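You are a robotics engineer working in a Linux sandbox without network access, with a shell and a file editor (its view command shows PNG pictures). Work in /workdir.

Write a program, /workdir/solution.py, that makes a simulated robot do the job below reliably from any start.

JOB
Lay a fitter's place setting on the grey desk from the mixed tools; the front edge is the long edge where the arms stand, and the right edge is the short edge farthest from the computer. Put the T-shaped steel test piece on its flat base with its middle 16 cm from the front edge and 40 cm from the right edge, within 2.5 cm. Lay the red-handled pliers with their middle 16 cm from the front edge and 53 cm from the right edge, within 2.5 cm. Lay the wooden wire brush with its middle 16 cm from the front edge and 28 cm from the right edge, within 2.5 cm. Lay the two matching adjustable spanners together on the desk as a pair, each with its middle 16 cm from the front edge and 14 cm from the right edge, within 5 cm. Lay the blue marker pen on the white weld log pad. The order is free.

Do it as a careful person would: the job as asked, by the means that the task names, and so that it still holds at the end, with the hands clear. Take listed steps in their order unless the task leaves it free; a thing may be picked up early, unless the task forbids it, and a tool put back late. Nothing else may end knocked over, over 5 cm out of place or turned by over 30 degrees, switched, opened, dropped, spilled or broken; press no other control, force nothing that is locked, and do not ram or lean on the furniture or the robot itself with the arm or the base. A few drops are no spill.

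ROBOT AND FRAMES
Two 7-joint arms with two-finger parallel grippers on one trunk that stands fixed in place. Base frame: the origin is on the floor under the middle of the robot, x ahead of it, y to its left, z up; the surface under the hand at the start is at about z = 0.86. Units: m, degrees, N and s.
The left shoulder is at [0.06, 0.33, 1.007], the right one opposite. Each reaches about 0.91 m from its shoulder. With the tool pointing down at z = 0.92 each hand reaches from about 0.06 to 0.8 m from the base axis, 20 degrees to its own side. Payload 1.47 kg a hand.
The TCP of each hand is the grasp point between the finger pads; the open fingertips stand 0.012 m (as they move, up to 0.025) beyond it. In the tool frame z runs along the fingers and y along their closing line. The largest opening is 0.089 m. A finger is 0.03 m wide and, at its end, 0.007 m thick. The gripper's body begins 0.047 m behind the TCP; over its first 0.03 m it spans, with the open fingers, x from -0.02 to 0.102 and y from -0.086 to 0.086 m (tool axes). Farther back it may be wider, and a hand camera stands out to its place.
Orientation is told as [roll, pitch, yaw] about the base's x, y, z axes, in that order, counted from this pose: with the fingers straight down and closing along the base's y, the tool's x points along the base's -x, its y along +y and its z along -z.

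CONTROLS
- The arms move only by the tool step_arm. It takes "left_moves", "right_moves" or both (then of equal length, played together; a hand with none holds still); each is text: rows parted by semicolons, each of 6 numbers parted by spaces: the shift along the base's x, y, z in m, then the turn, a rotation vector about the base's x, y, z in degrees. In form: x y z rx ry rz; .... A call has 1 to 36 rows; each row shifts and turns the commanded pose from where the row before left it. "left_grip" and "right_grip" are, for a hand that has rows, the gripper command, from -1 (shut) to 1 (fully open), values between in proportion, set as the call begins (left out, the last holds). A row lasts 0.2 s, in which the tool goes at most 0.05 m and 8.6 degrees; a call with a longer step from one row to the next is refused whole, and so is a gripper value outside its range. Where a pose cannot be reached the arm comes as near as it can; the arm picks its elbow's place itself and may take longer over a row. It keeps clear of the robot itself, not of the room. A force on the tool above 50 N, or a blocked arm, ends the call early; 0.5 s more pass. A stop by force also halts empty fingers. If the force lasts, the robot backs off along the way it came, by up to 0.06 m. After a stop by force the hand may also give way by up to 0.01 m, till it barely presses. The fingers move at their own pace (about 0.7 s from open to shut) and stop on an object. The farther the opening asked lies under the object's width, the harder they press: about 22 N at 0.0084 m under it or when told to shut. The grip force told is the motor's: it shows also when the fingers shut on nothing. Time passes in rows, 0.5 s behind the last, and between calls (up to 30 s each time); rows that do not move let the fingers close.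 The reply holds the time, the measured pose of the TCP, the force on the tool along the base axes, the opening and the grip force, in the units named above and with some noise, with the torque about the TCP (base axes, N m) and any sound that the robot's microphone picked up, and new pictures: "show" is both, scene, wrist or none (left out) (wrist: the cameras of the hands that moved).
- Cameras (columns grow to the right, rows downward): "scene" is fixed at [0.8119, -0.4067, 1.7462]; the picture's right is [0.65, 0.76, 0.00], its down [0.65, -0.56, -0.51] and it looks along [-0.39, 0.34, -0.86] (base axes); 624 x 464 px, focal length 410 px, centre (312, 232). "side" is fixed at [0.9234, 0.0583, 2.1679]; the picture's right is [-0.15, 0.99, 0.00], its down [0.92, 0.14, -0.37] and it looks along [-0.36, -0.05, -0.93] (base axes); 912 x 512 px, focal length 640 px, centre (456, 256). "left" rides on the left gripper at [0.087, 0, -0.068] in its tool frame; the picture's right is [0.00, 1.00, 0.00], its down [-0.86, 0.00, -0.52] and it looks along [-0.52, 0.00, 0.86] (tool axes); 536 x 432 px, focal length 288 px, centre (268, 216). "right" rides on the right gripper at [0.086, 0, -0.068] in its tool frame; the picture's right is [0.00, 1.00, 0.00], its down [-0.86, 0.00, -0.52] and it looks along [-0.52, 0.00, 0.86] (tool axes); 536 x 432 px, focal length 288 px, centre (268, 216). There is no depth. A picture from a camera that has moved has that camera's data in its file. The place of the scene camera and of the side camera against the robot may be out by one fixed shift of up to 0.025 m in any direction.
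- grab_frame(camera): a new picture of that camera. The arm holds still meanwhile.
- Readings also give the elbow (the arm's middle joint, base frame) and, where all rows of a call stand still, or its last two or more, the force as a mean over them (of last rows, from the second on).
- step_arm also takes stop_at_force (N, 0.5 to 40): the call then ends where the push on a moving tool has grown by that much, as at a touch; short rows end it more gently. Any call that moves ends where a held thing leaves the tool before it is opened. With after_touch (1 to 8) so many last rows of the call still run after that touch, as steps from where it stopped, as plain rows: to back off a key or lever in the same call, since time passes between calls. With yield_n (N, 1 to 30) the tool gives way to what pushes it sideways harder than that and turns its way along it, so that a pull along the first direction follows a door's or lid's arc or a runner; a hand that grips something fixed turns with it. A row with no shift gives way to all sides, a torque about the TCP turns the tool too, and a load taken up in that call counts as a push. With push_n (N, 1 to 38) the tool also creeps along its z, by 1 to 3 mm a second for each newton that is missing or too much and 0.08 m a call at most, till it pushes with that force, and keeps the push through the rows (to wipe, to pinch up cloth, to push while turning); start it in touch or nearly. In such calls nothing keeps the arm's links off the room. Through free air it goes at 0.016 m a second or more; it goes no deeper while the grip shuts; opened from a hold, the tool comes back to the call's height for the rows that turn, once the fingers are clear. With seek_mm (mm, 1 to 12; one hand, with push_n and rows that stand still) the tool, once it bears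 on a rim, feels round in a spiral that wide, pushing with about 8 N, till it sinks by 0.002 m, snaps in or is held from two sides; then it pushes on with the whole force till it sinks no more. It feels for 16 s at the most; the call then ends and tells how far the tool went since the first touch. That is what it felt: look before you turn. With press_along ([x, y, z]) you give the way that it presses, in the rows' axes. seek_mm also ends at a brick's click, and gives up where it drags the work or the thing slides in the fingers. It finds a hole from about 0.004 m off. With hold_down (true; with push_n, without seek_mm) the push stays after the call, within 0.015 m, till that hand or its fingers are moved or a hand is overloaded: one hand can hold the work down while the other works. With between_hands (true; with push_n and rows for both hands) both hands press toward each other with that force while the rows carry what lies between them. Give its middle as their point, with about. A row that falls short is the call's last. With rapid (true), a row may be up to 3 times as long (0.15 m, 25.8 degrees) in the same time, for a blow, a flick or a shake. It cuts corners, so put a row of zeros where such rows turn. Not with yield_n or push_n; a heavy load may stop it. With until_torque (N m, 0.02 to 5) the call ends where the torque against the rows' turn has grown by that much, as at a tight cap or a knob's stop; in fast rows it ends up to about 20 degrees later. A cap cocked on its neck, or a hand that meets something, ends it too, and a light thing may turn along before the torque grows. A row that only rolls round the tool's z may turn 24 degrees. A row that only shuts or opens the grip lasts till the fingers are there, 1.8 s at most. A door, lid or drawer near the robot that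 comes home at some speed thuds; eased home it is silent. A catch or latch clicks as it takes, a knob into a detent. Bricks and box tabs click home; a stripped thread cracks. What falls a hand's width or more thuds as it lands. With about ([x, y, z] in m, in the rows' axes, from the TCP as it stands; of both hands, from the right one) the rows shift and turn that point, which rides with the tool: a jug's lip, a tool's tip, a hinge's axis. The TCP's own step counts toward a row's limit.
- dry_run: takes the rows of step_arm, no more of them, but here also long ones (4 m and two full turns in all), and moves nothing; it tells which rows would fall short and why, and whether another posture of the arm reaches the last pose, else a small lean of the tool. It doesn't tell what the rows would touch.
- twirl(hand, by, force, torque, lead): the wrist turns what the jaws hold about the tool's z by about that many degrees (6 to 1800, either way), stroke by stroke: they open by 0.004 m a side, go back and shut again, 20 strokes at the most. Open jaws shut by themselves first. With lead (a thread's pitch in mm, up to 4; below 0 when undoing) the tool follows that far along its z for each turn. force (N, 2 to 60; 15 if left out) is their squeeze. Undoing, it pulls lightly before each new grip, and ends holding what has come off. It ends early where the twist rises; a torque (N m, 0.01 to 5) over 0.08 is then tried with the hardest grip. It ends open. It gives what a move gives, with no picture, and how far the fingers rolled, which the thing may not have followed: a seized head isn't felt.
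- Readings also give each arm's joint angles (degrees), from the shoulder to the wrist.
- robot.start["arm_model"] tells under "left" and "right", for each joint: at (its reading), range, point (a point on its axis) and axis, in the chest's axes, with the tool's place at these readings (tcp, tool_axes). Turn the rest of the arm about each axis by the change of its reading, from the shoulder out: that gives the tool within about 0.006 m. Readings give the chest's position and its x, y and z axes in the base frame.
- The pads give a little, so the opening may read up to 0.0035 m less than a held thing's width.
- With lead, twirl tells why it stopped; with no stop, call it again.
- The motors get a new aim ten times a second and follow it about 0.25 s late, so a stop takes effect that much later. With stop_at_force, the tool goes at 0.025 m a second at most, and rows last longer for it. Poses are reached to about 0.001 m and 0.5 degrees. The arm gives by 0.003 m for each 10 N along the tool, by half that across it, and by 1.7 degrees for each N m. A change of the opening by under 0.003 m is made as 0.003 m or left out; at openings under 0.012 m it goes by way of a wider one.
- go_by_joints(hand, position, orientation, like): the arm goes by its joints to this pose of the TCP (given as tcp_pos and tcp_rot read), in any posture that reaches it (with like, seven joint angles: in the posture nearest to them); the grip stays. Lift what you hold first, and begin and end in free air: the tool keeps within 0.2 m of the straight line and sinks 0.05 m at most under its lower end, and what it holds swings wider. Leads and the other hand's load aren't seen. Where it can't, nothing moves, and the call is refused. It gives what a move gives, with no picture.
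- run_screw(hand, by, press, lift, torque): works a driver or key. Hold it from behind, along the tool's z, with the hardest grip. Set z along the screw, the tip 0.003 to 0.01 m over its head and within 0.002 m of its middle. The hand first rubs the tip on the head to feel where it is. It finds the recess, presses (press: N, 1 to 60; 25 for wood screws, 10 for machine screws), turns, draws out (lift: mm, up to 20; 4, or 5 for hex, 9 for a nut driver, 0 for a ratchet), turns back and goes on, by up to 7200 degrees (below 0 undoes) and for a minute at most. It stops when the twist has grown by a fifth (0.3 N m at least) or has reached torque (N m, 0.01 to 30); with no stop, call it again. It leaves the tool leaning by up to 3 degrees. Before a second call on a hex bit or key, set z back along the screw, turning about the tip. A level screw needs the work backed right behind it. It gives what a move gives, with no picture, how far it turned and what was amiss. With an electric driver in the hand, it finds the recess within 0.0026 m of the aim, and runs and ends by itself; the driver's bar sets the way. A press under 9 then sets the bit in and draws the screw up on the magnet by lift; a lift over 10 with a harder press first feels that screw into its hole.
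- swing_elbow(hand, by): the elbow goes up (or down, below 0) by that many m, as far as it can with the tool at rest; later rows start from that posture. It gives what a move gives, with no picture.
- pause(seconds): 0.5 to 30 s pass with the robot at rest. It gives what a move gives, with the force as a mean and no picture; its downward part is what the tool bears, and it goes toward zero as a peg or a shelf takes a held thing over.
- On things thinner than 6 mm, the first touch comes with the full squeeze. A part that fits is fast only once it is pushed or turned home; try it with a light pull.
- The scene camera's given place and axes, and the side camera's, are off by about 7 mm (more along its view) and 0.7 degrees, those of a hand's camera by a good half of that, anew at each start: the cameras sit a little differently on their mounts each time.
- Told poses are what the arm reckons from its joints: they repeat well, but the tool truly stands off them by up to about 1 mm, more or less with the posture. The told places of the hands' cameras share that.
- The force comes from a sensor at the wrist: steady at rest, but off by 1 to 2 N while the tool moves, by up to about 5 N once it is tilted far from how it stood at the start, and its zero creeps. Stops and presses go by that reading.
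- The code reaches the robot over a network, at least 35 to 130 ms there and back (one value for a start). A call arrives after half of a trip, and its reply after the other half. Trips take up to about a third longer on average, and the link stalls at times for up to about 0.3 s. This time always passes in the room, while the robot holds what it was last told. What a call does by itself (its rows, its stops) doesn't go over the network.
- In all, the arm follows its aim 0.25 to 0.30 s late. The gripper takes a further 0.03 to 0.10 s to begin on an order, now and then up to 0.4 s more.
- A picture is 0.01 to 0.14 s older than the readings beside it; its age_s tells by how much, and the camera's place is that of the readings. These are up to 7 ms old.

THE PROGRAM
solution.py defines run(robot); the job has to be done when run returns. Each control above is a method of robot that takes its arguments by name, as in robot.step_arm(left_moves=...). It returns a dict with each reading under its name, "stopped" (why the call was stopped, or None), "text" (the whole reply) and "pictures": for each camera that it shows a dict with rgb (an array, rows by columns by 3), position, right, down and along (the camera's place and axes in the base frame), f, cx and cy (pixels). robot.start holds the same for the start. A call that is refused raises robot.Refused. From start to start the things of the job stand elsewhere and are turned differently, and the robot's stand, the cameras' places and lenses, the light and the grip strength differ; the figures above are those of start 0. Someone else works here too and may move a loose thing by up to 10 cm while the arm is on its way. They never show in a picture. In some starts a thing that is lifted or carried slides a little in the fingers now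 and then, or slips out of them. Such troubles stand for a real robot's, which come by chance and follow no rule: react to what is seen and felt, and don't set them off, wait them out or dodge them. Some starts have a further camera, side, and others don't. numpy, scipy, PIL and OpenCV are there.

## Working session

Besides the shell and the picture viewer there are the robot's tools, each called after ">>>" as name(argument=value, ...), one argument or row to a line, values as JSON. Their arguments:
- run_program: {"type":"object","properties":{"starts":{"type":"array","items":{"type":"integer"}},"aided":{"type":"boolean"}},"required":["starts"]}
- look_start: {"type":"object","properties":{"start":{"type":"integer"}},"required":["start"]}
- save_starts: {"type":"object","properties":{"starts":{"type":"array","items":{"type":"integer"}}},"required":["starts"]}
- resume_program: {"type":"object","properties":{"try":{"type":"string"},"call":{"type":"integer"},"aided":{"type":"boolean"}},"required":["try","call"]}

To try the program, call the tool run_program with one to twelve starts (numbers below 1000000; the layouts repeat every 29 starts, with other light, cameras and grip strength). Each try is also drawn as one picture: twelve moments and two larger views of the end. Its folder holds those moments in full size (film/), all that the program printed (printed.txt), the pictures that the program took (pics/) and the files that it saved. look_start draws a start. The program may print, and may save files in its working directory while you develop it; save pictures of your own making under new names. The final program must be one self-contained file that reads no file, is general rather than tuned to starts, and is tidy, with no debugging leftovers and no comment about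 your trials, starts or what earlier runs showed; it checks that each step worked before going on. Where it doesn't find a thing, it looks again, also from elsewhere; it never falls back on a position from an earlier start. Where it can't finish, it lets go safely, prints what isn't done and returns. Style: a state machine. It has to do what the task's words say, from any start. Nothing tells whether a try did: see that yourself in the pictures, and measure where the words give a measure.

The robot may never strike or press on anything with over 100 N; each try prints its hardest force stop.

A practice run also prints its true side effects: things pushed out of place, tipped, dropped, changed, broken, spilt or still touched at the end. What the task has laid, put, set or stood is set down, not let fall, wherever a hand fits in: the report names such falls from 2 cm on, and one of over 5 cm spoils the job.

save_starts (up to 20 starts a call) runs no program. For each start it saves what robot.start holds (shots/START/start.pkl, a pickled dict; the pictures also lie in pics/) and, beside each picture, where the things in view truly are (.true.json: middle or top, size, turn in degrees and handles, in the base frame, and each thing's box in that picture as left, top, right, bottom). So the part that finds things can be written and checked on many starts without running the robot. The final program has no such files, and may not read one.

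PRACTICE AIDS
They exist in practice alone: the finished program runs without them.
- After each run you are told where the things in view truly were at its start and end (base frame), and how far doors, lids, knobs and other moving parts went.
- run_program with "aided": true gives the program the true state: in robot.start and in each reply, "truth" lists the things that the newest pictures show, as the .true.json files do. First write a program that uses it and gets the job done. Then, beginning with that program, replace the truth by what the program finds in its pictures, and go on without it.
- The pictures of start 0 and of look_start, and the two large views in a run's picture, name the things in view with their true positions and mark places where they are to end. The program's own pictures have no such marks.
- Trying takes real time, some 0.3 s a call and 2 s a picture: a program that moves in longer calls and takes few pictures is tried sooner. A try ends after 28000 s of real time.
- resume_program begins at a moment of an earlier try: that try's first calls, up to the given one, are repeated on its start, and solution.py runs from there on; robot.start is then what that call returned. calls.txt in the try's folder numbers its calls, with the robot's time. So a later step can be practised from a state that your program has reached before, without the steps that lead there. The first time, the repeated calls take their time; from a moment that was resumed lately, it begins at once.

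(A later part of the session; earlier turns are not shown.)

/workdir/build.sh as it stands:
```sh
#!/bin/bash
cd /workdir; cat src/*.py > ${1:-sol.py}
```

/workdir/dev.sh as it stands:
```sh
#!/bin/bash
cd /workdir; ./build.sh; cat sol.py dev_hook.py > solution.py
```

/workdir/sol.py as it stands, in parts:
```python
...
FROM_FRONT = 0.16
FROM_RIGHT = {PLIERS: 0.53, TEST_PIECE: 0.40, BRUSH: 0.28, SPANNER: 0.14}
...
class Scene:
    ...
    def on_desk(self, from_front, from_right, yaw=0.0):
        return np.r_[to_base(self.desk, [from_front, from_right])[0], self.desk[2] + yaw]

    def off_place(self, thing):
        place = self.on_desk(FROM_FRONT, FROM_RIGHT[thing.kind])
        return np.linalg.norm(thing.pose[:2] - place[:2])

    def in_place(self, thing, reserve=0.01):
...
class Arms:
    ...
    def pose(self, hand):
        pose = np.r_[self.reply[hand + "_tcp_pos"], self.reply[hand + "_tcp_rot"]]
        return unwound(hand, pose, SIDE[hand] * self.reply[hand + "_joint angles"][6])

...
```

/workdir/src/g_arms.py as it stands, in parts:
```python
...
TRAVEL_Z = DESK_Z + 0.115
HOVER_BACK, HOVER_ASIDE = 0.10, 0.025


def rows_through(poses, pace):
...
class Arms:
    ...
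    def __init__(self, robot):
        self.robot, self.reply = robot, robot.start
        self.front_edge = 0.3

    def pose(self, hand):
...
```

```bash
cd /workdir && python3 - <<'EOF'
def sub(path, old, new):
    s=open(path).read(); assert s.count(old)==1,(path,old,s.count(old)); open(path,'w').write(s.replace(old,new))
sub('src/e_places.py',"""        place = self.on_desk(FROM_FRONT, FROM_RIGHT[thing.kind])
        return np.linalg.norm(thing.pose[:2] - place[:2])
""","""        \"\"\"How far a tool's middle may be from its place; that of open pliers is less sure.\"\"\"
        place = self.on_desk(FROM_FRONT, FROM_RIGHT[thing.kind])
        return np.linalg.norm(thing.pose[:2] - place[:2]) + thing.shape.give / 2
""")
EOF
./dev.sh; awk 'length>100' sol.py | wc -l; grep -h "SHAPE" runs/01[678]_*/log.txt | sort | uniq -c | head -20
```

```text
0
      1    near APPROACH pliers s0.80 d[-3. -6.] -1 SHAPE5
      1    near APPROACH pliers s0.80 d[-6. -7.] 0 SHAPE5
      1    near APPROACH wire brush s0.91 d[ 1. -1.] -0 SHAPE2
      1    near CHECK pliers s0.74 d[ 64. -26.] 54 SHAPE4
      1    near CHECK wire brush s0.90 d[-2.  2.] -1 SHAPE2
      1    near CHECK wire brush s0.90 d[-59.   5.] -1 SHAPE2
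```

>>> run_program(
  starts=[125,126,127,128,129,130,131,132,133,134,135,136],
  aided=true,
)

```text
start 125: the program ran to its end; ended at 254 s after 108 calls; force stops 0; side effects: none; picture: runs/019_start125/film.png
truly, at the start (base frame, m): steel test piece middle [0.45, 0.017, 0.882], turned 90.0 degrees; grey desk top top [0.54, -0.2, 0.86], turned 0.0 degrees; pliers middle [0.508, 0.301, 0.868], turned 0.0 degrees; wire brush middle [0.558, -0.341, 0.88], turned 0.0 degrees; adjustable spanner middle [0.824, -0.308, 0.868], turned 101.0 degrees; adjustable spanner middle [0.761, -0.068, 0.868], turned -11.0 degrees; marker pen middle [0.297, 0.274, 0.869], turned -163.0 degrees; weld log pad middle [0.754, 0.234, 0.866], turned -105.0 degrees
truly, at the end (base frame, m): steel test piece middle [0.359, -0.099, 0.882], turned 0.0 degrees; grey desk top top [0.54, -0.2, 0.86], turned 0.0 degrees; pliers middle [0.363, 0.023, 0.868], turned 0.0 degrees; wire brush middle [0.359, -0.219, 0.88], turned 0.0 degrees; adjustable spanner middle [0.361, -0.393, 0.868], turned 0.0 degrees; adjustable spanner middle [0.359, -0.328, 0.868], turned 0.0 degrees; marker pen middle [0.753, 0.237, 0.881], turned -90.0 degrees; weld log pad middle [0.754, 0.234, 0.866], turned -105.0 degrees
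truly, parts that move: desk drawer slides from 0 (shut) to 85 (open) mm: 0 at the start, 0 to 0 on the way, 0 at the end

start 126: the program ran to its end; ended at 256 s after 103 calls; force stops 0; side effects: none; picture: runs/019_start126/film.png
truly, at the start (base frame, m): steel test piece middle [0.345, 0.095, 0.882], turned 90.0 degrees; grey desk top top [0.54, -0.1, 0.86], turned 0.0 degrees; pliers middle [0.325, 0.194, 0.868], turned 0.0 degrees; wire brush middle [0.554, -0.258, 0.88], turned 0.0 degrees; adjustable spanner middle [0.635, -0.143, 0.868], turned 0.0 degrees; adjustable spanner middle [0.644, 0.042, 0.868], turned -164.0 degrees; marker pen middle [0.253, 0.359, 0.869], turned 36.0 degrees; weld log pad middle [0.78, 0.368, 0.866], turned 180.0 degrees; spanner middle [0.644, -0.065, 0.864], turned 0.0 degrees
truly, at the end (base frame, m): steel test piece middle [0.363, 0.001, 0.882], turned 0.0 degrees; grey desk top top [0.54, -0.1, 0.86], turned 0.0 degrees; pliers middle [0.351, 0.126, 0.868], turned -2.0 degrees; wire brush middle [0.357, -0.12, 0.878], turned 0.0 degrees; adjustable spanner middle [0.36, -0.293, 0.868], turned -1.0 degrees; adjustable spanner middle [0.359, -0.229, 0.868], turned -1.0 degrees; marker pen middle [0.778, 0.373, 0.881], turned 135.0 degrees; weld log pad middle [0.78, 0.368, 0.866], turned 180.0 degrees; spanner middle [0.644, -0.065, 0.864], turned 0.0 degrees
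truly, parts that move: desk drawer slides from 0 (shut) to 85 (open) mm: 0 at the start, 0 to 0 on the way, 0 at the end

start 127: the program ran to its end; ended at 267 s after 110 calls; force stops 0; side effects: none; picture: runs/019_start127/film.png
truly, at the start (base frame, m): steel test piece middle [0.67, 0.036, 0.882], turned 90.0 degrees; grey desk top top [0.59, -0.2, 0.86], turned 0.0 degrees; pliers middle [0.49, 0.003, 0.868], turned 0.0 degrees; wire brush middle [0.563, -0.438, 0.88], turned 0.0 degrees; adjustable spanner middle [0.793, -0.27, 0.868], turned 179.0 degrees; adjustable spanner middle [0.7, -0.087, 0.868], turned 0.0 degrees; marker pen middle [0.437, 0.27, 0.869], turned -143.0 degrees; weld log pad middle [0.684, 0.236, 0.866], turned 139.0 degrees
truly, at the end (base frame, m): steel test piece middle [0.41, -0.103, 0.882], turned 0.0 degrees; grey desk top top [0.59, -0.2, 0.86], turned 0.0 degrees; pliers middle [0.409, 0.018, 0.868], turned -2.0 degrees; wire brush middle [0.408, -0.223, 0.88], turned 0.0 degrees; adjustable spanner middle [0.411, -0.395, 0.868], turned -1.0 degrees; adjustable spanner middle [0.413, -0.332, 0.868], turned -1.0 degrees; marker pen middle [0.685, 0.234, 0.881], turned 139.0 degrees; weld log pad middle [0.684, 0.236, 0.866], turned 139.0 degrees; spanner middle [0.73, -0.192, 0.864], turned 0.0 degrees
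truly, parts that move: desk drawer slides from 0 (shut) to 85 (open) mm: 0 at the start, 0 to 0 on the way, 0 at the end

start 128: the program ran to its end; ended at 234 s after 102 calls; force stops 0; side effects: none; picture: runs/019_start128/film.png
truly, at the start (base frame, m): steel test piece middle [0.598, 0.057, 0.882], turned 90.0 degrees; grey desk top top [0.59, -0.15, 0.86], turned 0.0 degrees; pliers middle [0.336, 0.153, 0.868], turned 0.0 degrees; wire brush middle [0.699, -0.385, 0.88], turned 0.0 degrees; adjustable spanner middle [0.739, -0.265, 0.868], turned -18.0 degrees; adjustable spanner middle [0.723, -0.02, 0.868], turned 78.0 degrees; marker pen middle [0.357, 0.301, 0.869], turned -69.0 degrees; weld log pad middle [0.733, 0.263, 0.866], turned 78.0 degrees
truly, at the end (base frame, m): steel test piece middle [0.41, -0.048, 0.882], turned 0.0 degrees; grey desk top top [0.59, -0.15, 0.86], turned 0.0 degrees; pliers middle [0.409, 0.073, 0.868], turned 0.0 degrees; wire brush middle [0.407, -0.169, 0.88], turned 0.0 degrees; adjustable spanner middle [0.41, -0.342, 0.868], turned 0.0 degrees; adjustable spanner middle [0.41, -0.278, 0.868], turned 0.0 degrees; marker pen middle [0.728, 0.263, 0.881], turned -101.0 degrees; weld log pad middle [0.733, 0.263, 0.866], turned 78.0 degrees; spanner middle [0.73, -0.159, 0.864], turned 0.0 degrees
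truly, parts that move: desk drawer slides from 0 (shut) to 85 (open) mm: 0 at the start, 0 to 0 on the way, 0 at the end

start 129: the program ran to its end; ended at 214 s after 90 calls; force stops 0; side effects: none; picture: runs/019_start129/film.png
truly, at the start (base frame, m): steel test piece middle [0.338, 0.007, 0.882], turned 90.0 degrees; grey desk top top [0.54, -0.2, 0.86], turned 0.0 degrees; pliers middle [0.343, 0.111, 0.868], turned 0.0 degrees; wire brush middle [0.68, -0.41, 0.88], turned 0.0 degrees; adjustable spanner middle [0.619, -0.27, 0.868], turned 0.0 degrees; adjustable spanner middle [0.734, -0.055, 0.868], turned 179.0 degrees; marker pen middle [0.314, 0.226, 0.869], turned 179.0 degrees; weld log pad middle [0.646, 0.21, 0.866], turned 42.0 degrees
truly, at the end (base frame, m): steel test piece middle [0.36, -0.097, 0.882], turned 0.0 degrees; grey desk top top [0.54, -0.2, 0.86], turned 0.0 degrees; pliers middle [0.362, 0.025, 0.868], turned -1.0 degrees; wire brush middle [0.359, -0.219, 0.88], turned 0.0 degrees; adjustable spanner middle [0.36, -0.391, 0.868], turned 1.0 degrees; adjustable spanner middle [0.364, -0.327, 0.868], turned 0.0 degrees; marker pen middle [0.645, 0.212, 0.881], turned -138.0 degrees; weld log pad middle [0.646, 0.21, 0.866], turned 42.0 degrees; spanner middle [0.649, -0.165, 0.864], turned 0.0 degrees
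truly, parts that move: desk drawer slides from 0 (shut) to 85 (open) mm: 0 at the start, 0 to 0 on the way, 0 at the end

start 130: the program ran to its end; ended at 215 s after 90 calls; force stops 0; side effects: none; picture: runs/019_start130/film.png
truly, at the start (base frame, m): steel test piece middle [0.451, 0.012, 0.882], turned 90.0 degrees; grey desk top top [0.54, -0.1, 0.86], turned 0.0 degrees; pliers middle [0.281, 0.167, 0.868], turned 0.0 degrees; wire brush middle [0.664, -0.363, 0.88], turned 0.0 degrees; adjustable spanner middle [0.74, -0.174, 0.868], turned 151.0 degrees; adjustable spanner middle [0.615, 0.04, 0.868], turned 0.0 degrees; marker pen middle [0.388, 0.35, 0.869], turned -134.0 degrees; weld log pad middle [0.586, 0.27, 0.866], turned 118.0 degrees; spanner middle [0.645, -0.065, 0.864], turned 0.0 degrees
truly, at the end (base frame, m): steel test piece middle [0.362, 0.001, 0.882], turned 0.0 degrees; grey desk top top [0.54, -0.1, 0.86], turned 0.0 degrees; pliers middle [0.36, 0.123, 0.868], turned -1.0 degrees; wire brush middle [0.357, -0.12, 0.88], turned 0.0 degrees; adjustable spanner middle [0.362, -0.291, 0.868], turned 180.0 degrees; adjustable spanner middle [0.357, -0.226, 0.868], turned 179.0 degrees; marker pen middle [0.584, 0.274, 0.881], turned -61.0 degrees; weld log pad middle [0.588, 0.271, 0.866], turned 119.0 degrees; spanner middle [0.645, -0.065, 0.864], turned 0.0 degrees
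truly, parts that move: desk drawer slides from 0 (shut) to 85 (open) mm: 0 at the start, 0 to 0 on the way, 0 at the end

start 131: the program ran to its end; ended at 216 s after 90 calls; force stops 0; side effects: none; picture: runs/019_start131/film.png
truly, at the start (base frame, m): steel test piece middle [0.483, 0.073, 0.882], turned 90.0 degrees; grey desk top top [0.59, -0.1, 0.86], turned 0.0 degrees; pliers middle [0.414, 0.322, 0.868], turned 0.0 degrees; wire brush middle [0.686, -0.323, 0.88], turned 0.0 degrees; adjustable spanner middle [0.721, -0.218, 0.868], turned -30.0 degrees; adjustable spanner middle [0.718, 0.009, 0.868], turned -37.0 degrees; marker pen middle [0.28, 0.35, 0.869], turned 74.0 degrees; weld log pad middle [0.682, 0.269, 0.866], turned 75.0 degrees; spanner middle [0.73, -0.107, 0.864], turned 0.0 degrees
truly, at the end (base frame, m): steel test piece middle [0.408, 0.001, 0.882], turned 0.0 degrees; grey desk top top [0.59, -0.1, 0.86], turned 0.0 degrees; pliers middle [0.409, 0.123, 0.868], turned 0.0 degrees; wire brush middle [0.408, -0.12, 0.88], turned 0.0 degrees; adjustable spanner middle [0.407, -0.292, 0.868], turned 0.0 degrees; adjustable spanner middle [0.411, -0.229, 0.868], turned 0.0 degrees; marker pen middle [0.683, 0.27, 0.881], turned 76.0 degrees; weld log pad middle [0.682, 0.269, 0.866], turned 75.0 degrees
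truly, parts that move: desk drawer slides from 0 (shut) to 85 (open) mm: 0 at the start, 0 to 0 on the way, 0 at the end

start 132: the program ran to its end; ended at 266 s after 121 calls; force stops 0; side effects: none; picture: runs/019_start132/film.png
truly, at the start (base frame, m): steel test piece middle [0.485, 0.041, 0.882], turned 90.0 degrees; grey desk top top [0.59, -0.15, 0.86], turned 0.0 degrees; pliers middle [0.41, 0.167, 0.868], turned 0.0 degrees; wire brush middle [0.586, -0.301, 0.88], turned 0.0 degrees; adjustable spanner middle [0.715, -0.231, 0.868], turned 176.0 degrees; adjustable spanner middle [0.7, -0.058, 0.868], turned 0.0 degrees; marker pen middle [0.47, 0.268, 0.869], turned -73.0 degrees; weld log pad middle [0.762, 0.282, 0.866], turned -129.0 degrees
truly, at the end (base frame, m): steel test piece middle [0.413, -0.049, 0.882], turned 0.0 degrees; grey desk top top [0.59, -0.15, 0.86], turned 0.0 degrees; pliers middle [0.41, 0.073, 0.868], turned -1.0 degrees; wire brush middle [0.407, -0.17, 0.88], turned 0.0 degrees; adjustable spanner middle [0.411, -0.341, 0.868], turned 180.0 degrees; adjustable spanner middle [0.409, -0.277, 0.868], turned 179.0 degrees; marker pen middle [0.765, 0.281, 0.882], turned -130.0 degrees; weld log pad middle [0.762, 0.282, 0.866], turned -129.0 degrees; spanner middle [0.73, -0.163, 0.864], turned 0.0 degrees
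truly, parts that move: desk drawer slides from 0 (shut) to 85 (open) mm: 0 at the start, 0 to 0 on the way, 0 at the end

start 133: the program ran to its end; ended at 243 s after 108 calls; force stops 0; side effects: none; picture: runs/019_start133/film.png
truly, at the start (base frame, m): steel test piece middle [0.569, 0.081, 0.882], turned 90.0 degrees; grey desk top top [0.59, -0.15, 0.86], turned 0.0 degrees; pliers middle [0.375, 0.186, 0.868], turned 0.0 degrees; wire brush middle [0.535, -0.404, 0.88], turned 0.0 degrees; adjustable spanner middle [0.713, -0.289, 0.868], turned 13.0 degrees; adjustable spanner middle [0.742, -0.066, 0.868], turned -162.0 degrees; marker pen middle [0.36, 0.314, 0.869], turned 133.0 degrees; weld log pad middle [0.82, 0.266, 0.866], turned -137.0 degrees
truly, at the end (base frame, m): steel test piece middle [0.412, -0.048, 0.882], turned 0.0 degrees; grey desk top top [0.59, -0.15, 0.86], turned 0.0 degrees; pliers middle [0.411, 0.075, 0.868], turned 0.0 degrees; wire brush middle [0.406, -0.168, 0.88], turned 0.0 degrees; adjustable spanner middle [0.412, -0.276, 0.868], turned 0.0 degrees; adjustable spanner middle [0.41, -0.34, 0.868], turned 0.0 degrees; marker pen middle [0.824, 0.269, 0.881], turned 28.0 degrees; weld log pad middle [0.82, 0.266, 0.866], turned -137.0 degrees; spanner middle [0.73, -0.168, 0.864], turned 0.0 degrees
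truly, parts that move: desk drawer slides from 0 (shut) to 85 (open) mm: 0 at the start, 0 to 0 on the way, 0 at the end

start 134: the program ran to its end; ended at 206 s after 89 calls; force stops 0; side effects: none; picture: runs/019_start134/film.png
truly, at the start (base frame, m): steel test piece middle [0.541, 0.122, 0.882], turned 90.0 degrees; grey desk top top [0.59, -0.1, 0.86], turned 0.0 degrees; pliers middle [0.331, 0.093, 0.868], turned 0.0 degrees; wire brush middle [0.76, -0.339, 0.88], turned 0.0 degrees; adjustable spanner middle [0.755, -0.158, 0.868], turned -14.0 degrees; adjustable spanner middle [0.783, 0.014, 0.868], turned -179.0 degrees; marker pen middle [0.394, 0.299, 0.869], turned -178.0 degrees; weld log pad middle [0.681, 0.322, 0.866], turned -93.0 degrees
truly, at the end (base frame, m): steel test piece middle [0.413, 0.001, 0.882], turned 0.0 degrees; grey desk top top [0.59, -0.1, 0.86], turned 0.0 degrees; pliers middle [0.414, 0.123, 0.868], turned 0.0 degrees; wire brush middle [0.413, -0.119, 0.88], turned -1.0 degrees; adjustable spanner middle [0.413, -0.293, 0.868], turned 0.0 degrees; adjustable spanner middle [0.411, -0.229, 0.868], turned 0.0 degrees; marker pen middle [0.681, 0.324, 0.881], turned -93.0 degrees; weld log pad middle [0.681, 0.322, 0.866], turned -93.0 degrees
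truly, parts that move: desk drawer slides from 0 (shut) to 85 (open) mm: 0 at the start, 0 to 0 on the way, 0 at the end

start 135: the program ran to its end; ended at 215 s after 89 calls; force stops 0; side effects: none; picture: runs/019_start135/film.png
truly, at the start (base frame, m): steel test piece middle [0.463, -0.08, 0.882], turned 90.0 degrees; grey desk top top [0.54, -0.15, 0.86], turned 0.0 degrees; pliers middle [0.408, 0.159, 0.868], turned 0.0 degrees; wire brush middle [0.573, -0.278, 0.88], turned 0.0 degrees; adjustable spanner middle [0.716, -0.212, 0.868], turned -179.0 degrees; adjustable spanner middle [0.709, -0.005, 0.868], turned -8.0 degrees; marker pen middle [0.314, 0.34, 0.869], turned -33.0 degrees; weld log pad middle [0.726, 0.279, 0.866], turned -2.0 degrees; spanner middle [0.645, -0.115, 0.864], turned 0.0 degrees
truly, at the end (base frame, m): steel test piece middle [0.358, -0.053, 0.882], turned -180.0 degrees; grey desk top top [0.54, -0.15, 0.86], turned 0.0 degrees; pliers middle [0.36, 0.071, 0.868], turned 0.0 degrees; wire brush middle [0.356, -0.171, 0.88], turned 0.0 degrees; adjustable spanner middle [0.355, -0.342, 0.868], turned -179.0 degrees; adjustable spanner middle [0.36, -0.279, 0.868], turned -180.0 degrees; marker pen middle [0.727, 0.276, 0.881], turned -2.0 degrees; weld log pad middle [0.726, 0.279, 0.866], turned -2.0 degrees; spanner middle [0.645, -0.115, 0.864], turned 0.0 degrees
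truly, parts that move: desk drawer slides from 0 (shut) to 85 (open) mm: 0 at the start, 0 to 0 on the way, 0 at the end

start 136: the program ran to its end; ended at 263 s after 120 calls; force stops 0; side effects: none; picture: runs/019_start136/film.png
truly, at the start (base frame, m): steel test piece middle [0.627, 0.07, 0.882], turned 90.0 degrees; grey desk top top [0.59, -0.05, 0.86], turned 0.0 degrees; pliers middle [0.472, 0.245, 0.868], turned 0.0 degrees; wire brush middle [0.793, -0.274, 0.88], turned 0.0 degrees; adjustable spanner middle [0.833, -0.127, 0.868], turned 27.0 degrees; adjustable spanner middle [0.813, 0.054, 0.868], turned -5.0 degrees; marker pen middle [0.507, 0.342, 0.869], turned -158.0 degrees; weld log pad middle [0.817, 0.374, 0.866], turned -2.0 degrees
truly, at the end (base frame, m): steel test piece middle [0.412, 0.05, 0.882], turned 0.0 degrees; grey desk top top [0.59, -0.05, 0.86], turned 0.0 degrees; pliers middle [0.411, 0.173, 0.868], turned -1.0 degrees; wire brush middle [0.411, -0.07, 0.88], turned 0.0 degrees; adjustable spanner middle [0.407, -0.178, 0.868], turned -1.0 degrees; adjustable spanner middle [0.409, -0.244, 0.868], turned 0.0 degrees; marker pen middle [0.817, 0.376, 0.881], turned 178.0 degrees; weld log pad middle [0.817, 0.374, 0.866], turned -2.0 degrees
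truly, parts that move: desk drawer slides from 0 (shut) to 85 (open) mm: 0 at the start, 0 to 0 on the way, 0 at the end
```

```bash
cd /workdir && python3 brief.py 019; grep -n -i "brush" runs/019_start126/log.txt | cut -c1-200 | tail -22
```

```text
== 019_start125 ok ste 1, pli 8, wir 1, adj 33, adj 32, mar 3
  c  adjustable spanner [ 0.763 -0.326 116.312] s0.76 err [-1. 2. -1.] z0.868 tilt0 offgoal [26. -1.] 15
   wirR(reach) adjL marL steR pliL wirR adjRt adjR | elbow room 0.121
== 019_start126 ok ste 3, pli 10, wir 3 tilt178, adj 33, adj 31, mar 5
  e CHECK -> CHOOSE cpu1.2 wire brush [ 0.553 -0.339 7.438] s0.84 err [-13. -1. -1.] z0.878 tilt178 offgoal [ 194. -219.] 8
   wirR(slip) adjR adjL steR pliR(slip) marL wirR | elbow room 0.099
== 019_start127 ok ste 3, pli 12, wir 4, adj 35, adj 28, mar 2
   pliL adjR marL steL(reach) steL wirR adjR adjR | elbow room 0.158
== 019_start128 ok ste 2, pli 7, wir 3, adj 32, adj 32, mar 5
  s  #78 t186 r n6 g9.00 [0.4075, -0.0448, 0.9059] [-0.2, 0.0, -179.9] F [0.4, 0.3, -0.3] w 0.0048 24.4 E 0.1011 
   adjR pliR(slip) pliL adjR marL steR wirR | elbow room 0.082
== 019_start129 ok ste 3, pli 5, wir 1, adj 31, adj 33, mar 2
   adjR marL adjR steR pliR wirR | elbow room 0.112
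== 019_start130 ok ste 2, pli 7, wir 3, adj 31, adj 34, mar 5
   adjR pliL marL adjL steR wirR | elbow room 0.111
== 019_start131 ok ste 2, pli 7, wir 2, adj 32, adj 31, mar 1
   adjR adjL steR pliL marL wirR | elbow room 0.032
== 019_start132 ok ste 3, pli 7, wir 3, adj 31, adj 33, mar 3
   marL(reach) marL wirR(slip) wirR adjR steR pliL adjR adjR | elbow room 0.163
== 019_start133 ok ste 3, pli 5, wir 4, adj 34, adj 30, mar 5
  s  #11 t35 r n21 g-0.10 [0.7173, -0.2866, 0.8981] [0.0, 0.1, -167.1] F [-0.2, -0.6, 2.1] w 0.0394 0.1 E 0.2929 
   adjR(reach) adjR pliL steL marL wirR adjR adjR | elbow room 0.141
== 019_start134 ok ste 3, pli 8, wir 3, adj 33, adj 31, mar 2
  e  adjustable spanner [ 0.761 -0.147 340. ] s0.57 fl0.0 err [ 6. 11. -6.] z0.868 tilt0
   adjR pliR marL adjR steR wirR | elbow room 0.125
== 019_start135 ok ste 4, pli 9, wir 4, adj 32, adj 31, mar 3
   pliL marL wirR adjR adjR steL | elbow room 0.086
== 019_start136 ok ste 2, pli 7, wir 1, adj 32, adj 34, mar 2
   pliL adjR(slip) adjR marL adjL steL(reach) steR(slip) steR wirR | elbow room 0.136
4:      wire brush [ 0.551 -0.258  0.375] s0.86 fl0.0 err [-3. -0.  0.] z0.88 tilt0
10:CHOOSE -> APPROACH cpu1.4 PLAN wire brush right grip [  0.035   0.      0.039   0.      0.    180.   ] from [ 0.551 -0.258  0.375] to [ 0.359 -0.12  -0.15 ] cost 0.13 lift 29 turn -1
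14:   near APPROACH wire brush s0.91 d[4. 1.] -1
15:APPROACH -> REACH cpu0.3 wire brush [ 0.555 -0.257 -0.188] s0.91 err [ 1.  1. -0.] z0.88 tilt0
18:   nb REACH wire brush s0.61 d[-1.  4.] -1 share 0.73
19:REACH -> GRASP cpu0.1 wire brush [ 0.555 -0.257 -0.188] s0.91 err [ 1.  1. -0.] z0.88 tilt0
21:GRASP -> CARRY cpu0.0 wire brush [ 0.555 -0.257 -0.188] s0.91 err [ 1.  1. -0.] z0.88 tilt0
29:   near CHECK wire brush s0.84 d[ 52. -79.] 8 SHAPE1
30:CHECK -> CHOOSE cpu1.2 wire brush [ 0.553 -0.339  7.438] s0.84 err [-13.  -1.  -1.] z0.878 tilt178 offgoal [ 194. -219.] 8
146:CHOOSE -> APPROACH cpu0.1 PLAN wire brush right grip [  0.035   0.      0.028   0.      0.    180.   ] from [ 0.553 -0.339  7.438] to [ 0.359 -0.12  -0.15 ] cost 0.39 lift 34 turn -8
150:   near APPROACH wire brush s0.89 d[14.  1.] -0 SHAPE1
151:APPROACH -> REACH cpu1.2 wire brush [ 0.567 -0.338  7.25 ] s0.89 err [ 1. -0. -1.] z0.878 tilt178
154:   nb REACH wire brush s0.57 d[ 6. -2.] 2 share 0.66
155:REACH -> GRASP cpu0.1 wire brush [ 0.567 -0.338  7.25 ] s0.89 err [ 1. -0. -1.] z0.878 tilt178
157:GRASP -> CARRY cpu0.0 wire brush [ 0.567 -0.338  7.25 ] s0.89 err [ 1. -0. -1.] z0.878 tilt178
167:   near CHECK wire brush s0.85 d[-1.  0.] 0 SHAPE1
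168:CHECK -> CHOOSE cpu1.2 wire brush [ 0.358 -0.12   0.   ] s0.85 err [ 1. -1.  0.] z0.878 tilt178 offgoal [-2. -0.] 0
173:      wire brush [ 0.358 -0.123  0.188] s0.77 fl0.0 err [ 1. -3.  0.] z0.878 tilt178
```

```bash
cd /workdir && python3 - <<'EOF'
def sub(path, old, new):
    s=open(path).read(); assert s.count(old)==1,(path,old,s.count(old)); open(path,'w').write(s.replace(old,new))
sub('src/g_arms.py',"""        self.front_edge = 0.3
""","""        self.front_edge = CAUTIOUS_FRONT_EDGE
""")
sub('src/g_arms.py',"""HOVER_BACK, HOVER_ASIDE = 0.10, 0.025
""","""HOVER_BACK, HOVER_ASIDE = 0.10, 0.025
CAUTIOUS_FRONT_EDGE = 0.3  # limits the left elbow until the desk has been seen
""")
EOF
./build.sh solution.py; python3 -c "import solution"; grep -n "#" solution.py | grep -v "# ----" ; grep -c "" solution.py; grep -n "open(\|pickle\|truth\|print(" solution.py; ls runs/019_start126 runs/019_start126/pics | head -30
```

```text
23:# Geometry. A flat pose is (x, y, yaw); a hand pose is (x, y, z, roll, pitch, yaw).
76:# Hand cameras
78:# Straight pieces of an open finger's silhouette: tool x, y beyond the pad, z (mm).
82:# Logarithms of red over green and of blue over green, taken against the grey of the desk.
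241:# What the things look like. Shapes are in mm, with x along the thing and its middle at 0.
290:    blocks: list  # its bulk, as boxes (x0, x1, y0, y1, height)
291:    odds: float = 1.0  # weighs its score against the thing's other shapes
292:    grip: tuple = (0, 0)  # where it is taken, across y
293:    shifts: tuple = (0,)  # how far along x from there that may be
294:    width: float = 0  # between the shut fingers
295:    give: float = 0  # how much wider it is before they shut
296:    tips: float = 0  # the fingertips' height in the grip
297:    roll: float = 0  # the hand's largest lean across it
298:    balance: float = 0  # the x at which a push from the side does not turn it
448:# The desk's own frame begins at its front right corner: x from the front, y from the right edge.
454:# Finding things in the views
642:# Where the things belong
756:# What the arms can reach
763:# A cabinet stands behind the left arm: that elbow may go this far behind the desk's front edge.
836:# Planning a move: the hand, its grip on the thing, the goal and the route
841:# Flat things go first, so that nothing has to be lifted high over the tall ones.
1076:# Moving the arms
1078:# The longest step of a row, as a hand pose.
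1085:CAUTIOUS_FRONT_EDGE = 0.3  # limits the left elbow until the desk has been seen
1177:# The state machine
1179:# Poses of the left hand to look from; the right hand takes their mirror images.
1249:    # Looking
1277:    # States
1432
312:    def footprint(self, spacing=0.012):
478:        return to_base(pose, self.shape.footprint(spacing))
983:        points = np.r_[at_height(thing.shape.footprint(spacing=0.015), 0.0),
1238:                print(f"Not done: the robot refused a move in {state.name}: {refusal}")
1421:            print("Not done: the desk was not found.")
1424:                print(f"Not done: the {kind.name} was not found.")
1426:                print(f"Not done: the {thing.kind.name} is not at its place.")
runs/019_start126:
calls.txt
film
film.png
log.txt
pics
printed.txt
shots.pkl
solution.py

runs/019_start126/pics:
000_left.json
000_left.png
000_right.json
000_right.png
000_scene.json
000_scene.png
000_side.json
000_side.png
003_left.json
003_left.png
003_right.json
003_right.png
005_left.json
005_left.png
005_right.json
005_right.png
008_left.json
008_left.png
008_right.json
```

>>> run_program(
  starts=[2001,2002,2003,2004,2005,2006,2007,2008,2009,2010,2011,2012],
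)

```text
start 2001: the program ran to its end; ended at 231 s after 99 calls; force stops 0; side effects: none; picture: runs/020_start2001/film.png
truly, at the start (base frame, m): steel test piece middle [0.319, 0.077, 0.882], turned 90.0 degrees; grey desk top top [0.54, -0.15, 0.86], turned 0.0 degrees; pliers middle [0.373, 0.174, 0.868], turned 0.0 degrees; wire brush middle [0.676, -0.296, 0.88], turned 0.0 degrees; adjustable spanner middle [0.61, -0.22, 0.868], turned 0.0 degrees; adjustable spanner middle [0.61, -0.01, 0.868], turned 0.0 degrees; marker pen middle [0.455, 0.316, 0.869], turned 162.0 degrees; weld log pad middle [0.59, 0.165, 0.866], turned -7.0 degrees; spanner middle [0.64, -0.115, 0.864], turned 0.0 degrees
truly, at the end (base frame, m): steel test piece middle [0.36, -0.048, 0.882], turned 0.0 degrees; grey desk top top [0.54, -0.15, 0.86], turned 0.0 degrees; pliers middle [0.371, 0.073, 0.868], turned -1.0 degrees; wire brush middle [0.358, -0.17, 0.88], turned 0.0 degrees; adjustable spanner middle [0.362, -0.342, 0.868], turned -1.0 degrees; adjustable spanner middle [0.363, -0.278, 0.868], turned 0.0 degrees; marker pen middle [0.599, 0.165, 0.881], turned 174.0 degrees; weld log pad middle [0.59, 0.165, 0.866], turned -7.0 degrees; spanner middle [0.64, -0.115, 0.864], turned 0.0 degrees
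truly, parts that move: desk drawer slides from 0 (shut) to 85 (open) mm: 0 at the start, 0 to 0 on the way, 0 at the end

start 2002: the program ran to its end; ended at 217 s after 89 calls; force stops 0; side effects: none; picture: runs/020_start2002/film.png
truly, at the start (base frame, m): steel test piece middle [0.513, -0.026, 0.882], turned 90.0 degrees; grey desk top top [0.54, -0.15, 0.86], turned 0.0 degrees; pliers middle [0.599, 0.134, 0.868], turned 0.0 degrees; wire brush middle [0.705, -0.359, 0.88], turned 0.0 degrees; adjustable spanner middle [0.796, -0.238, 0.868], turned -169.0 degrees; adjustable spanner middle [0.749, 0.006, 0.868], turned -170.0 degrees; marker pen middle [0.248, 0.292, 0.869], turned -111.0 degrees; weld log pad middle [0.701, 0.285, 0.866], turned 8.0 degrees
truly, at the end (base frame, m): steel test piece middle [0.359, -0.051, 0.882], turned -180.0 degrees; grey desk top top [0.54, -0.15, 0.86], turned 0.0 degrees; pliers middle [0.36, 0.072, 0.868], turned 0.0 degrees; wire brush middle [0.358, -0.169, 0.88], turned 0.0 degrees; adjustable spanner middle [0.36, -0.342, 0.868], turned -180.0 degrees; adjustable spanner middle [0.361, -0.278, 0.868], turned 180.0 degrees; marker pen middle [0.701, 0.283, 0.881], turned -22.0 degrees; weld log pad middle [0.701, 0.285, 0.866], turned 8.0 degrees
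truly, parts that move: desk drawer slides from 0 (shut) to 85 (open) mm: 0 at the start, 0 to 0 on the way, 0 at the end

start 2003: the program ran to its end; ended at 239 s after 93 calls; force stops 0; side effects: none; picture: runs/020_start2003/film.png
truly, at the start (base frame, m): steel test piece middle [0.51, -0.009, 0.882], turned 90.0 degrees; grey desk top top [0.54, -0.1, 0.86], turned 0.0 degrees; pliers middle [0.523, 0.092, 0.868], turned 0.0 degrees; wire brush middle [0.581, -0.271, 0.88], turned 0.0 degrees; adjustable spanner middle [0.77, -0.239, 0.868], turned 90.0 degrees; adjustable spanner middle [0.736, -0.014, 0.868], turned 8.0 degrees; marker pen middle [0.388, 0.342, 0.869], turned -102.0 degrees; weld log pad middle [0.581, 0.342, 0.866], turned -99.0 degrees; spanner middle [0.68, -0.09, 0.864], turned 0.0 degrees
truly, at the end (base frame, m): steel test piece middle [0.358, 0.0, 0.882], turned 0.0 degrees; grey desk top top [0.54, -0.1, 0.86], turned 0.0 degrees; pliers middle [0.362, 0.122, 0.868], turned 0.0 degrees; wire brush middle [0.364, -0.122, 0.88], turned -4.0 degrees; adjustable spanner middle [0.358, -0.23, 0.868], turned 1.0 degrees; adjustable spanner middle [0.361, -0.295, 0.868], turned -1.0 degrees; marker pen middle [0.579, 0.345, 0.881], turned -99.0 degrees; weld log pad middle [0.581, 0.342, 0.866], turned -99.0 degrees; spanner middle [0.68, -0.09, 0.864], turned 0.0 degrees
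truly, parts that move: desk drawer slides from 0 (shut) to 85 (open) mm: 0 at the start, 0 to 0 on the way, 0 at the end

start 2004: the program ran to its end; ended at 217 s after 90 calls; force stops 0; side effects: none; picture: runs/020_start2004/film.png
truly, at the start (base frame, m): steel test piece middle [0.727, 0.118, 0.882], turned 90.0 degrees; grey desk top top [0.59, -0.15, 0.86], turned 0.0 degrees; pliers middle [0.523, 0.055, 0.868], turned 0.0 degrees; wire brush middle [0.655, -0.281, 0.88], turned 0.0 degrees; adjustable spanner middle [0.756, -0.22, 0.868], turned 0.0 degrees; adjustable spanner middle [0.739, -0.009, 0.868], turned 12.0 degrees; marker pen middle [0.465, 0.26, 0.869], turned 21.0 degrees; weld log pad middle [0.706, 0.285, 0.866], turned 8.0 degrees
truly, at the end (base frame, m): steel test piece middle [0.409, -0.052, 0.882], turned -180.0 degrees; grey desk top top [0.59, -0.15, 0.86], turned 0.0 degrees; pliers middle [0.409, 0.071, 0.868], turned 0.0 degrees; wire brush middle [0.408, -0.171, 0.88], turned 0.0 degrees; adjustable spanner middle [0.408, -0.28, 0.868], turned 0.0 degrees; adjustable spanner middle [0.409, -0.344, 0.868], turned 1.0 degrees; marker pen middle [0.705, 0.283, 0.881], turned 8.0 degrees; weld log pad middle [0.706, 0.285, 0.866], turned 8.0 degrees
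truly, parts that move: desk drawer slides from 0 (shut) to 85 (open) mm: 0 at the start, 0 to 0 on the way, 0 at the end

start 2005: the program ran to its end; ended at 217 s after 88 calls; force stops 0; side effects: none; picture: runs/020_start2005/film.png
truly, at the start (base frame, m): steel test piece middle [0.572, -0.069, 0.882], turned 90.0 degrees; grey desk top top [0.64, -0.1, 0.86], turned 0.0 degrees; pliers middle [0.488, 0.23, 0.868], turned 0.0 degrees; wire brush middle [0.837, -0.343, 0.88], turned 0.0 degrees; adjustable spanner middle [0.83, -0.208, 0.868], turned 151.0 degrees; adjustable spanner middle [0.796, 0.081, 0.868], turned -167.0 degrees; marker pen middle [0.518, 0.371, 0.869], turned 84.0 degrees; weld log pad middle [0.738, 0.3, 0.866], turned -6.0 degrees
truly, at the end (base frame, m): steel test piece middle [0.462, -0.002, 0.882], turned 170.0 degrees; grey desk top top [0.64, -0.1, 0.86], turned 0.0 degrees; pliers middle [0.459, 0.123, 0.868], turned 0.0 degrees; wire brush middle [0.462, -0.12, 0.88], turned 0.0 degrees; adjustable spanner middle [0.461, -0.291, 0.868], turned -180.0 degrees; adjustable spanner middle [0.459, -0.227, 0.868], turned -180.0 degrees; marker pen middle [0.742, 0.298, 0.881], turned -6.0 degrees; weld log pad middle [0.738, 0.3, 0.866], turned -6.0 degrees
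truly, parts that move: desk drawer slides from 0 (shut) to 85 (open) mm: 0 at the start, 0 to 0 on the way, 0 at the end

start 2006: the program ran to its end; ended at 246 s after 110 calls; force stops 0; side effects: none; picture: runs/020_start2006/film.png
truly, at the start (base frame, m): steel test piece middle [0.481, 0.115, 0.882], turned 90.0 degrees; grey desk top top [0.54, -0.1, 0.86], turned 0.0 degrees; pliers middle [0.387, 0.297, 0.868], turned 0.0 degrees; wire brush middle [0.762, -0.289, 0.88], turned 0.0 degrees; adjustable spanner middle [0.718, -0.191, 0.868], turned -7.0 degrees; adjustable spanner middle [0.667, -0.008, 0.868], turned -15.0 degrees; marker pen middle [0.272, 0.376, 0.869], turned 163.0 degrees; weld log pad middle [0.709, 0.334, 0.866], turned -46.0 degrees; spanner middle [0.68, -0.116, 0.864], turned 0.0 degrees
truly, at the end (base frame, m): steel test piece middle [0.362, 0.001, 0.882], turned 0.0 degrees; grey desk top top [0.54, -0.1, 0.86], turned 0.0 degrees; pliers middle [0.35, 0.124, 0.868], turned 1.0 degrees; wire brush middle [0.36, -0.119, 0.88], turned 0.0 degrees; adjustable spanner middle [0.359, -0.292, 0.868], turned 0.0 degrees; adjustable spanner middle [0.362, -0.227, 0.868], turned 0.0 degrees; marker pen middle [0.699, 0.349, 0.881], turned 133.0 degrees; weld log pad middle [0.709, 0.334, 0.866], turned -46.0 degrees; spanner middle [0.68, -0.116, 0.864], turned 0.0 degrees
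truly, parts that move: desk drawer slides from 0 (shut) to 85 (open) mm: 0 at the start, 0 to 0 on the way, 0 at the end

start 2007: the program ran to its end; ended at 225 s after 99 calls; force stops 0; side effects: none; picture: runs/020_start2007/film.png
truly, at the start (base frame, m): steel test piece middle [0.427, -0.028, 0.882], turned 90.0 degrees; grey desk top top [0.54, -0.15, 0.86], turned 0.0 degrees; pliers middle [0.296, 0.068, 0.868], turned 0.0 degrees; wire brush middle [0.575, -0.415, 0.88], turned 0.0 degrees; adjustable spanner middle [0.741, -0.32, 0.868], turned 162.0 degrees; adjustable spanner middle [0.776, -0.016, 0.868], turned -146.0 degrees; marker pen middle [0.333, 0.253, 0.869], turned 80.0 degrees; weld log pad middle [0.607, 0.271, 0.866], turned 166.0 degrees; hex key middle [0.78, 0.11, 0.862], turned 0.0 degrees; spanner middle [0.68, -0.159, 0.864], turned 0.0 degrees; desk drawer middle [0.703, -0.038, 0.739], slid to 0.0 (shut 0.0, open 0.085)
truly, at the end (base frame, m): steel test piece middle [0.355, -0.051, 0.882], turned -180.0 degrees; grey desk top top [0.54, -0.15, 0.86], turned 0.0 degrees; pliers middle [0.36, 0.073, 0.868], turned -1.0 degrees; wire brush middle [0.357, -0.169, 0.88], turned 0.0 degrees; adjustable spanner middle [0.361, -0.34, 0.868], turned 179.0 degrees; adjustable spanner middle [0.361, -0.276, 0.868], turned 180.0 degrees; marker pen middle [0.608, 0.273, 0.881], turned 165.0 degrees; weld log pad middle [0.607, 0.271, 0.866], turned 166.0 degrees; spanner middle [0.68, -0.159, 0.864], turned 0.0 degrees
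truly, parts that move: desk drawer slides from 0 (shut) to 85 (open) mm: 0 at the start, 0 to 0 on the way, 0 at the end

start 2008: the program ran to its end; ended at 247 s after 111 calls; force stops 0; side effects: none; picture: runs/020_start2008/film.png
truly, at the start (base frame, m): steel test piece middle [0.651, 0.075, 0.882], turned 90.0 degrees; grey desk top top [0.59, -0.15, 0.86], turned 0.0 degrees; pliers middle [0.373, 0.26, 0.868], turned 0.0 degrees; wire brush middle [0.773, -0.392, 0.88], turned 0.0 degrees; adjustable spanner middle [0.725, -0.294, 0.868], turned 12.0 degrees; adjustable spanner middle [0.799, -0.051, 0.868], turned 179.0 degrees; marker pen middle [0.505, 0.296, 0.869], turned 104.0 degrees; weld log pad middle [0.764, 0.278, 0.866], turned 90.0 degrees
truly, at the end (base frame, m): steel test piece middle [0.414, -0.051, 0.882], turned -180.0 degrees; grey desk top top [0.59, -0.15, 0.86], turned 0.0 degrees; pliers middle [0.414, 0.073, 0.868], turned -1.0 degrees; wire brush middle [0.41, -0.17, 0.88], turned 0.0 degrees; adjustable spanner middle [0.409, -0.344, 0.868], turned 1.0 degrees; adjustable spanner middle [0.412, -0.279, 0.868], turned 1.0 degrees; marker pen middle [0.737, 0.282, 0.881], turned 105.0 degrees; weld log pad middle [0.764, 0.278, 0.866], turned 90.0 degrees; spanner middle [0.708, -0.115, 0.864], turned 0.0 degrees
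truly, parts that move: desk drawer slides from 0 (shut) to 85 (open) mm: 0 at the start, 0 to 0 on the way, 0 at the end

start 2009: the program ran to its end; ended at 328 s after 136 calls; force stops 0; side effects: none; picture: runs/020_start2009/film.png
truly, at the start (base frame, m): steel test piece middle [0.46, 0.042, 0.882], turned 90.0 degrees; grey desk top top [0.59, -0.2, 0.86], turned 0.0 degrees; pliers middle [0.541, 0.141, 0.868], turned 0.0 degrees; wire brush middle [0.645, -0.378, 0.88], turned 0.0 degrees; adjustable spanner middle [0.717, -0.276, 0.868], turned -22.0 degrees; adjustable spanner middle [0.805, -0.038, 0.868], turned 173.0 degrees; marker pen middle [0.496, 0.275, 0.869], turned 162.0 degrees; weld log pad middle [0.776, 0.218, 0.866], turned -30.0 degrees
truly, at the end (base frame, m): steel test piece middle [0.411, -0.1, 0.882], turned 0.0 degrees; grey desk top top [0.59, -0.2, 0.86], turned 0.0 degrees; pliers middle [0.41, 0.022, 0.868], turned -1.0 degrees; wire brush middle [0.407, -0.221, 0.88], turned 0.0 degrees; adjustable spanner middle [0.405, -0.392, 0.868], turned 180.0 degrees; adjustable spanner middle [0.411, -0.328, 0.868], turned 180.0 degrees; marker pen middle [0.777, 0.218, 0.882], turned 149.0 degrees; weld log pad middle [0.776, 0.218, 0.866], turned -30.0 degrees
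truly, parts that move: desk drawer slides from 0 (shut) to 85 (open) mm: 0 at the start, 0 to 0 on the way, 0 at the end

start 2010: the program ran to its end; ended at 246 s after 100 calls; force stops 0; side effects: none; picture: runs/020_start2010/film.png
truly, at the start (base frame, m): steel test piece middle [0.45, 0.017, 0.882], turned 90.0 degrees; grey desk top top [0.54, -0.2, 0.86], turned 0.0 degrees; pliers middle [0.508, 0.301, 0.868], turned 0.0 degrees; wire brush middle [0.558, -0.341, 0.88], turned 0.0 degrees; adjustable spanner middle [0.824, -0.308, 0.868], turned 101.0 degrees; adjustable spanner middle [0.761, -0.068, 0.868], turned -11.0 degrees; marker pen middle [0.297, 0.274, 0.869], turned -163.0 degrees; weld log pad middle [0.754, 0.234, 0.866], turned -105.0 degrees
truly, at the end (base frame, m): steel test piece middle [0.362, -0.1, 0.882], turned 0.0 degrees; grey desk top top [0.54, -0.2, 0.86], turned 0.0 degrees; pliers middle [0.364, 0.022, 0.868], turned -1.0 degrees; wire brush middle [0.359, -0.221, 0.88], turned 0.0 degrees; adjustable spanner middle [0.362, -0.331, 0.868], turned 0.0 degrees; adjustable spanner middle [0.363, -0.394, 0.868], turned 0.0 degrees; marker pen middle [0.756, 0.23, 0.881], turned 60.0 degrees; weld log pad middle [0.754, 0.234, 0.866], turned -105.0 degrees
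truly, parts that move: desk drawer slides from 0 (shut) to 85 (open) mm: 0 at the start, 0 to 0 on the way, 0 at the end

start 2011: the program ran to its end; ended at 210 s after 88 calls; force stops 0; side effects: none; picture: runs/020_start2011/film.png
truly, at the start (base frame, m): steel test piece middle [0.345, 0.095, 0.882], turned 90.0 degrees; grey desk top top [0.54, -0.1, 0.86], turned 0.0 degrees; pliers middle [0.325, 0.194, 0.868], turned 0.0 degrees; wire brush middle [0.554, -0.258, 0.88], turned 0.0 degrees; adjustable spanner middle [0.635, -0.143, 0.868], turned 0.0 degrees; adjustable spanner middle [0.644, 0.042, 0.868], turned -164.0 degrees; marker pen middle [0.253, 0.359, 0.869], turned 36.0 degrees; weld log pad middle [0.78, 0.368, 0.866], turned 180.0 degrees; spanner middle [0.644, -0.065, 0.864], turned 0.0 degrees
truly, at the end (base frame, m): steel test piece middle [0.359, 0.002, 0.882], turned 0.0 degrees; grey desk top top [0.54, -0.1, 0.86], turned 0.0 degrees; pliers middle [0.361, 0.125, 0.868], turned 1.0 degrees; wire brush middle [0.357, -0.118, 0.88], turned 0.0 degrees; adjustable spanner middle [0.361, -0.291, 0.868], turned 1.0 degrees; adjustable spanner middle [0.36, -0.227, 0.868], turned 0.0 degrees; marker pen middle [0.773, 0.377, 0.881], turned 135.0 degrees; weld log pad middle [0.78, 0.368, 0.866], turned 180.0 degrees; spanner middle [0.644, -0.065, 0.864], turned 0.0 degrees
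truly, parts that move: desk drawer slides from 0 (shut) to 85 (open) mm: 0 at the start, 0 to 0 on the way, 0 at the end

start 2012: the program ran to its end; ended at 246 s after 101 calls; force stops 0; side effects: none; picture: runs/020_start2012/film.png
truly, at the start (base frame, m): steel test piece middle [0.67, 0.036, 0.882], turned 90.0 degrees; grey desk top top [0.59, -0.2, 0.86], turned 0.0 degrees; pliers middle [0.49, 0.003, 0.868], turned 0.0 degrees; wire brush middle [0.563, -0.438, 0.88], turned 0.0 degrees; adjustable spanner middle [0.793, -0.27, 0.868], turned 179.0 degrees; adjustable spanner middle [0.7, -0.087, 0.868], turned 0.0 degrees; marker pen middle [0.437, 0.27, 0.869], turned -143.0 degrees; weld log pad middle [0.684, 0.236, 0.866], turned 139.0 degrees
truly, at the end (base frame, m): steel test piece middle [0.409, -0.099, 0.882], turned 0.0 degrees; grey desk top top [0.59, -0.2, 0.86], turned 0.0 degrees; pliers middle [0.412, 0.023, 0.868], turned -1.0 degrees; wire brush middle [0.407, -0.219, 0.88], turned 0.0 degrees; adjustable spanner middle [0.41, -0.392, 0.868], turned 0.0 degrees; adjustable spanner middle [0.411, -0.329, 0.868], turned 1.0 degrees; marker pen middle [0.686, 0.238, 0.881], turned 138.0 degrees; weld log pad middle [0.684, 0.236, 0.866], turned 139.0 degrees; spanner middle [0.73, -0.192, 0.864], turned 0.0 degrees
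truly, parts that move: desk drawer slides from 0 (shut) to 85 (open) mm: 0 at the start, 0 to 0 on the way, 0 at the end
```

View /workdir/runs/020_start2009/film.png

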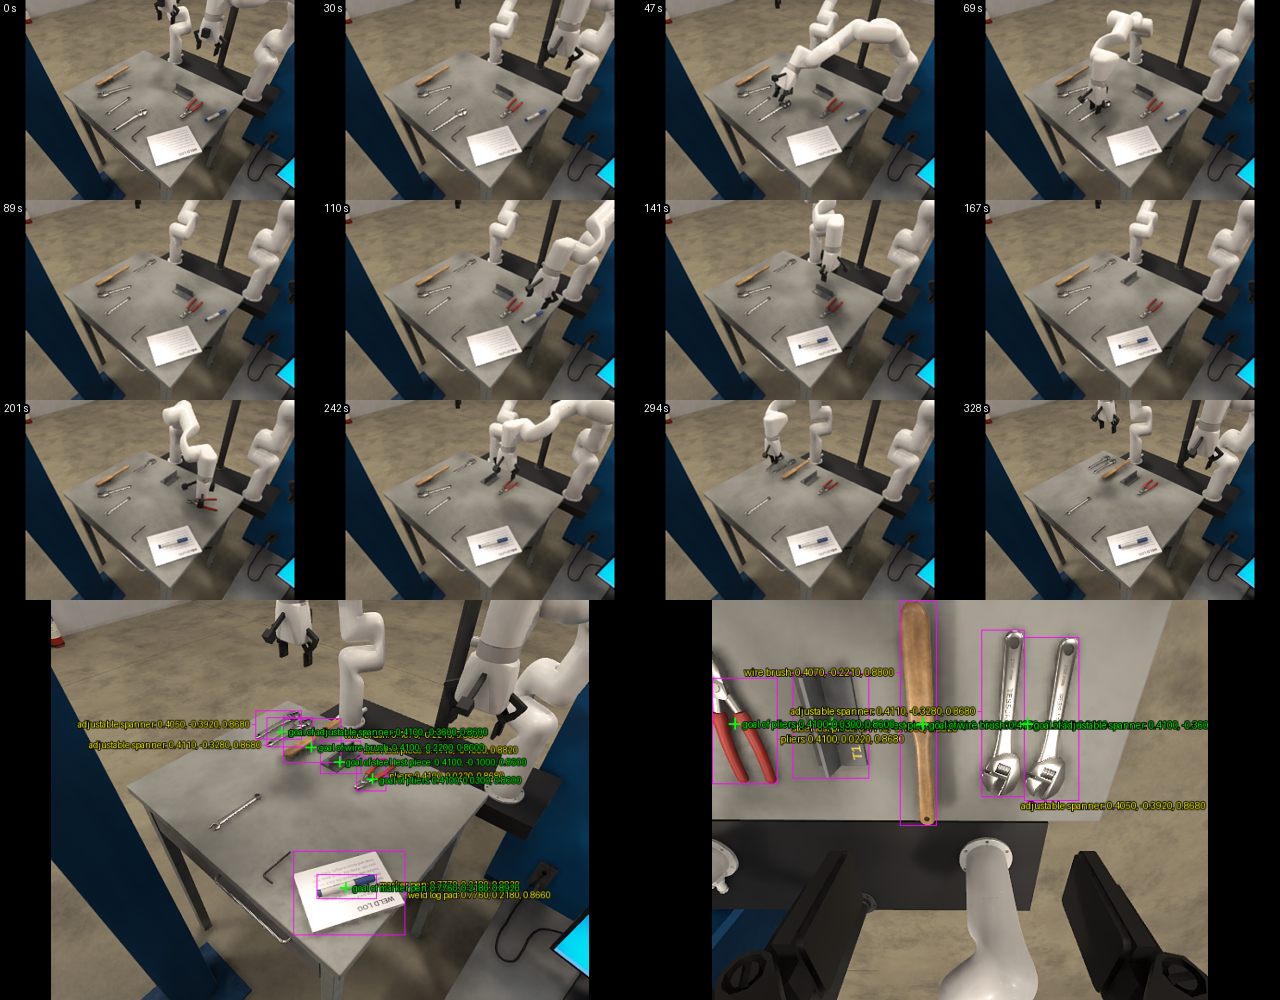

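```bash
cd /workdir && cat runs/020_start20*/printed.txt | head; head -30 runs/020_start2009/calls.txt | cut -c1-220; ls runs/020_start2009
```

```text
1 7.5 s step_arm
2 8.4 s step_arm
3 10.7 s step_arm
4 11.7 s step_arm
5 14.6 s step_arm
6 15.5 s step_arm
7 29.5 s step_arm
8 34.2 s step_arm
9 35.9 s step_arm
10 36.4 s dry_run
11 41.0 s step_arm
12 42.0 s step_arm
13 43.3 s step_arm
14 45.7 s step_arm
15 47.2 s step_arm
16 49.1 s step_arm
17 50.4 s step_arm
18 51.3 s step_arm
19 57.5 s step_arm
20 63.0 s step_arm
21 63.9 s step_arm
22 64.4 s dry_run
23 69.3 s step_arm
24 70.2 s step_arm
25 71.3 s step_arm
26 76.4 s step_arm
27 78.3 s step_arm
28 79.4 s step_arm
29 81.1 s step_arm
30 82.4 s step_arm
calls.txt
film
film.png
pics
printed.txt
solution.py
```

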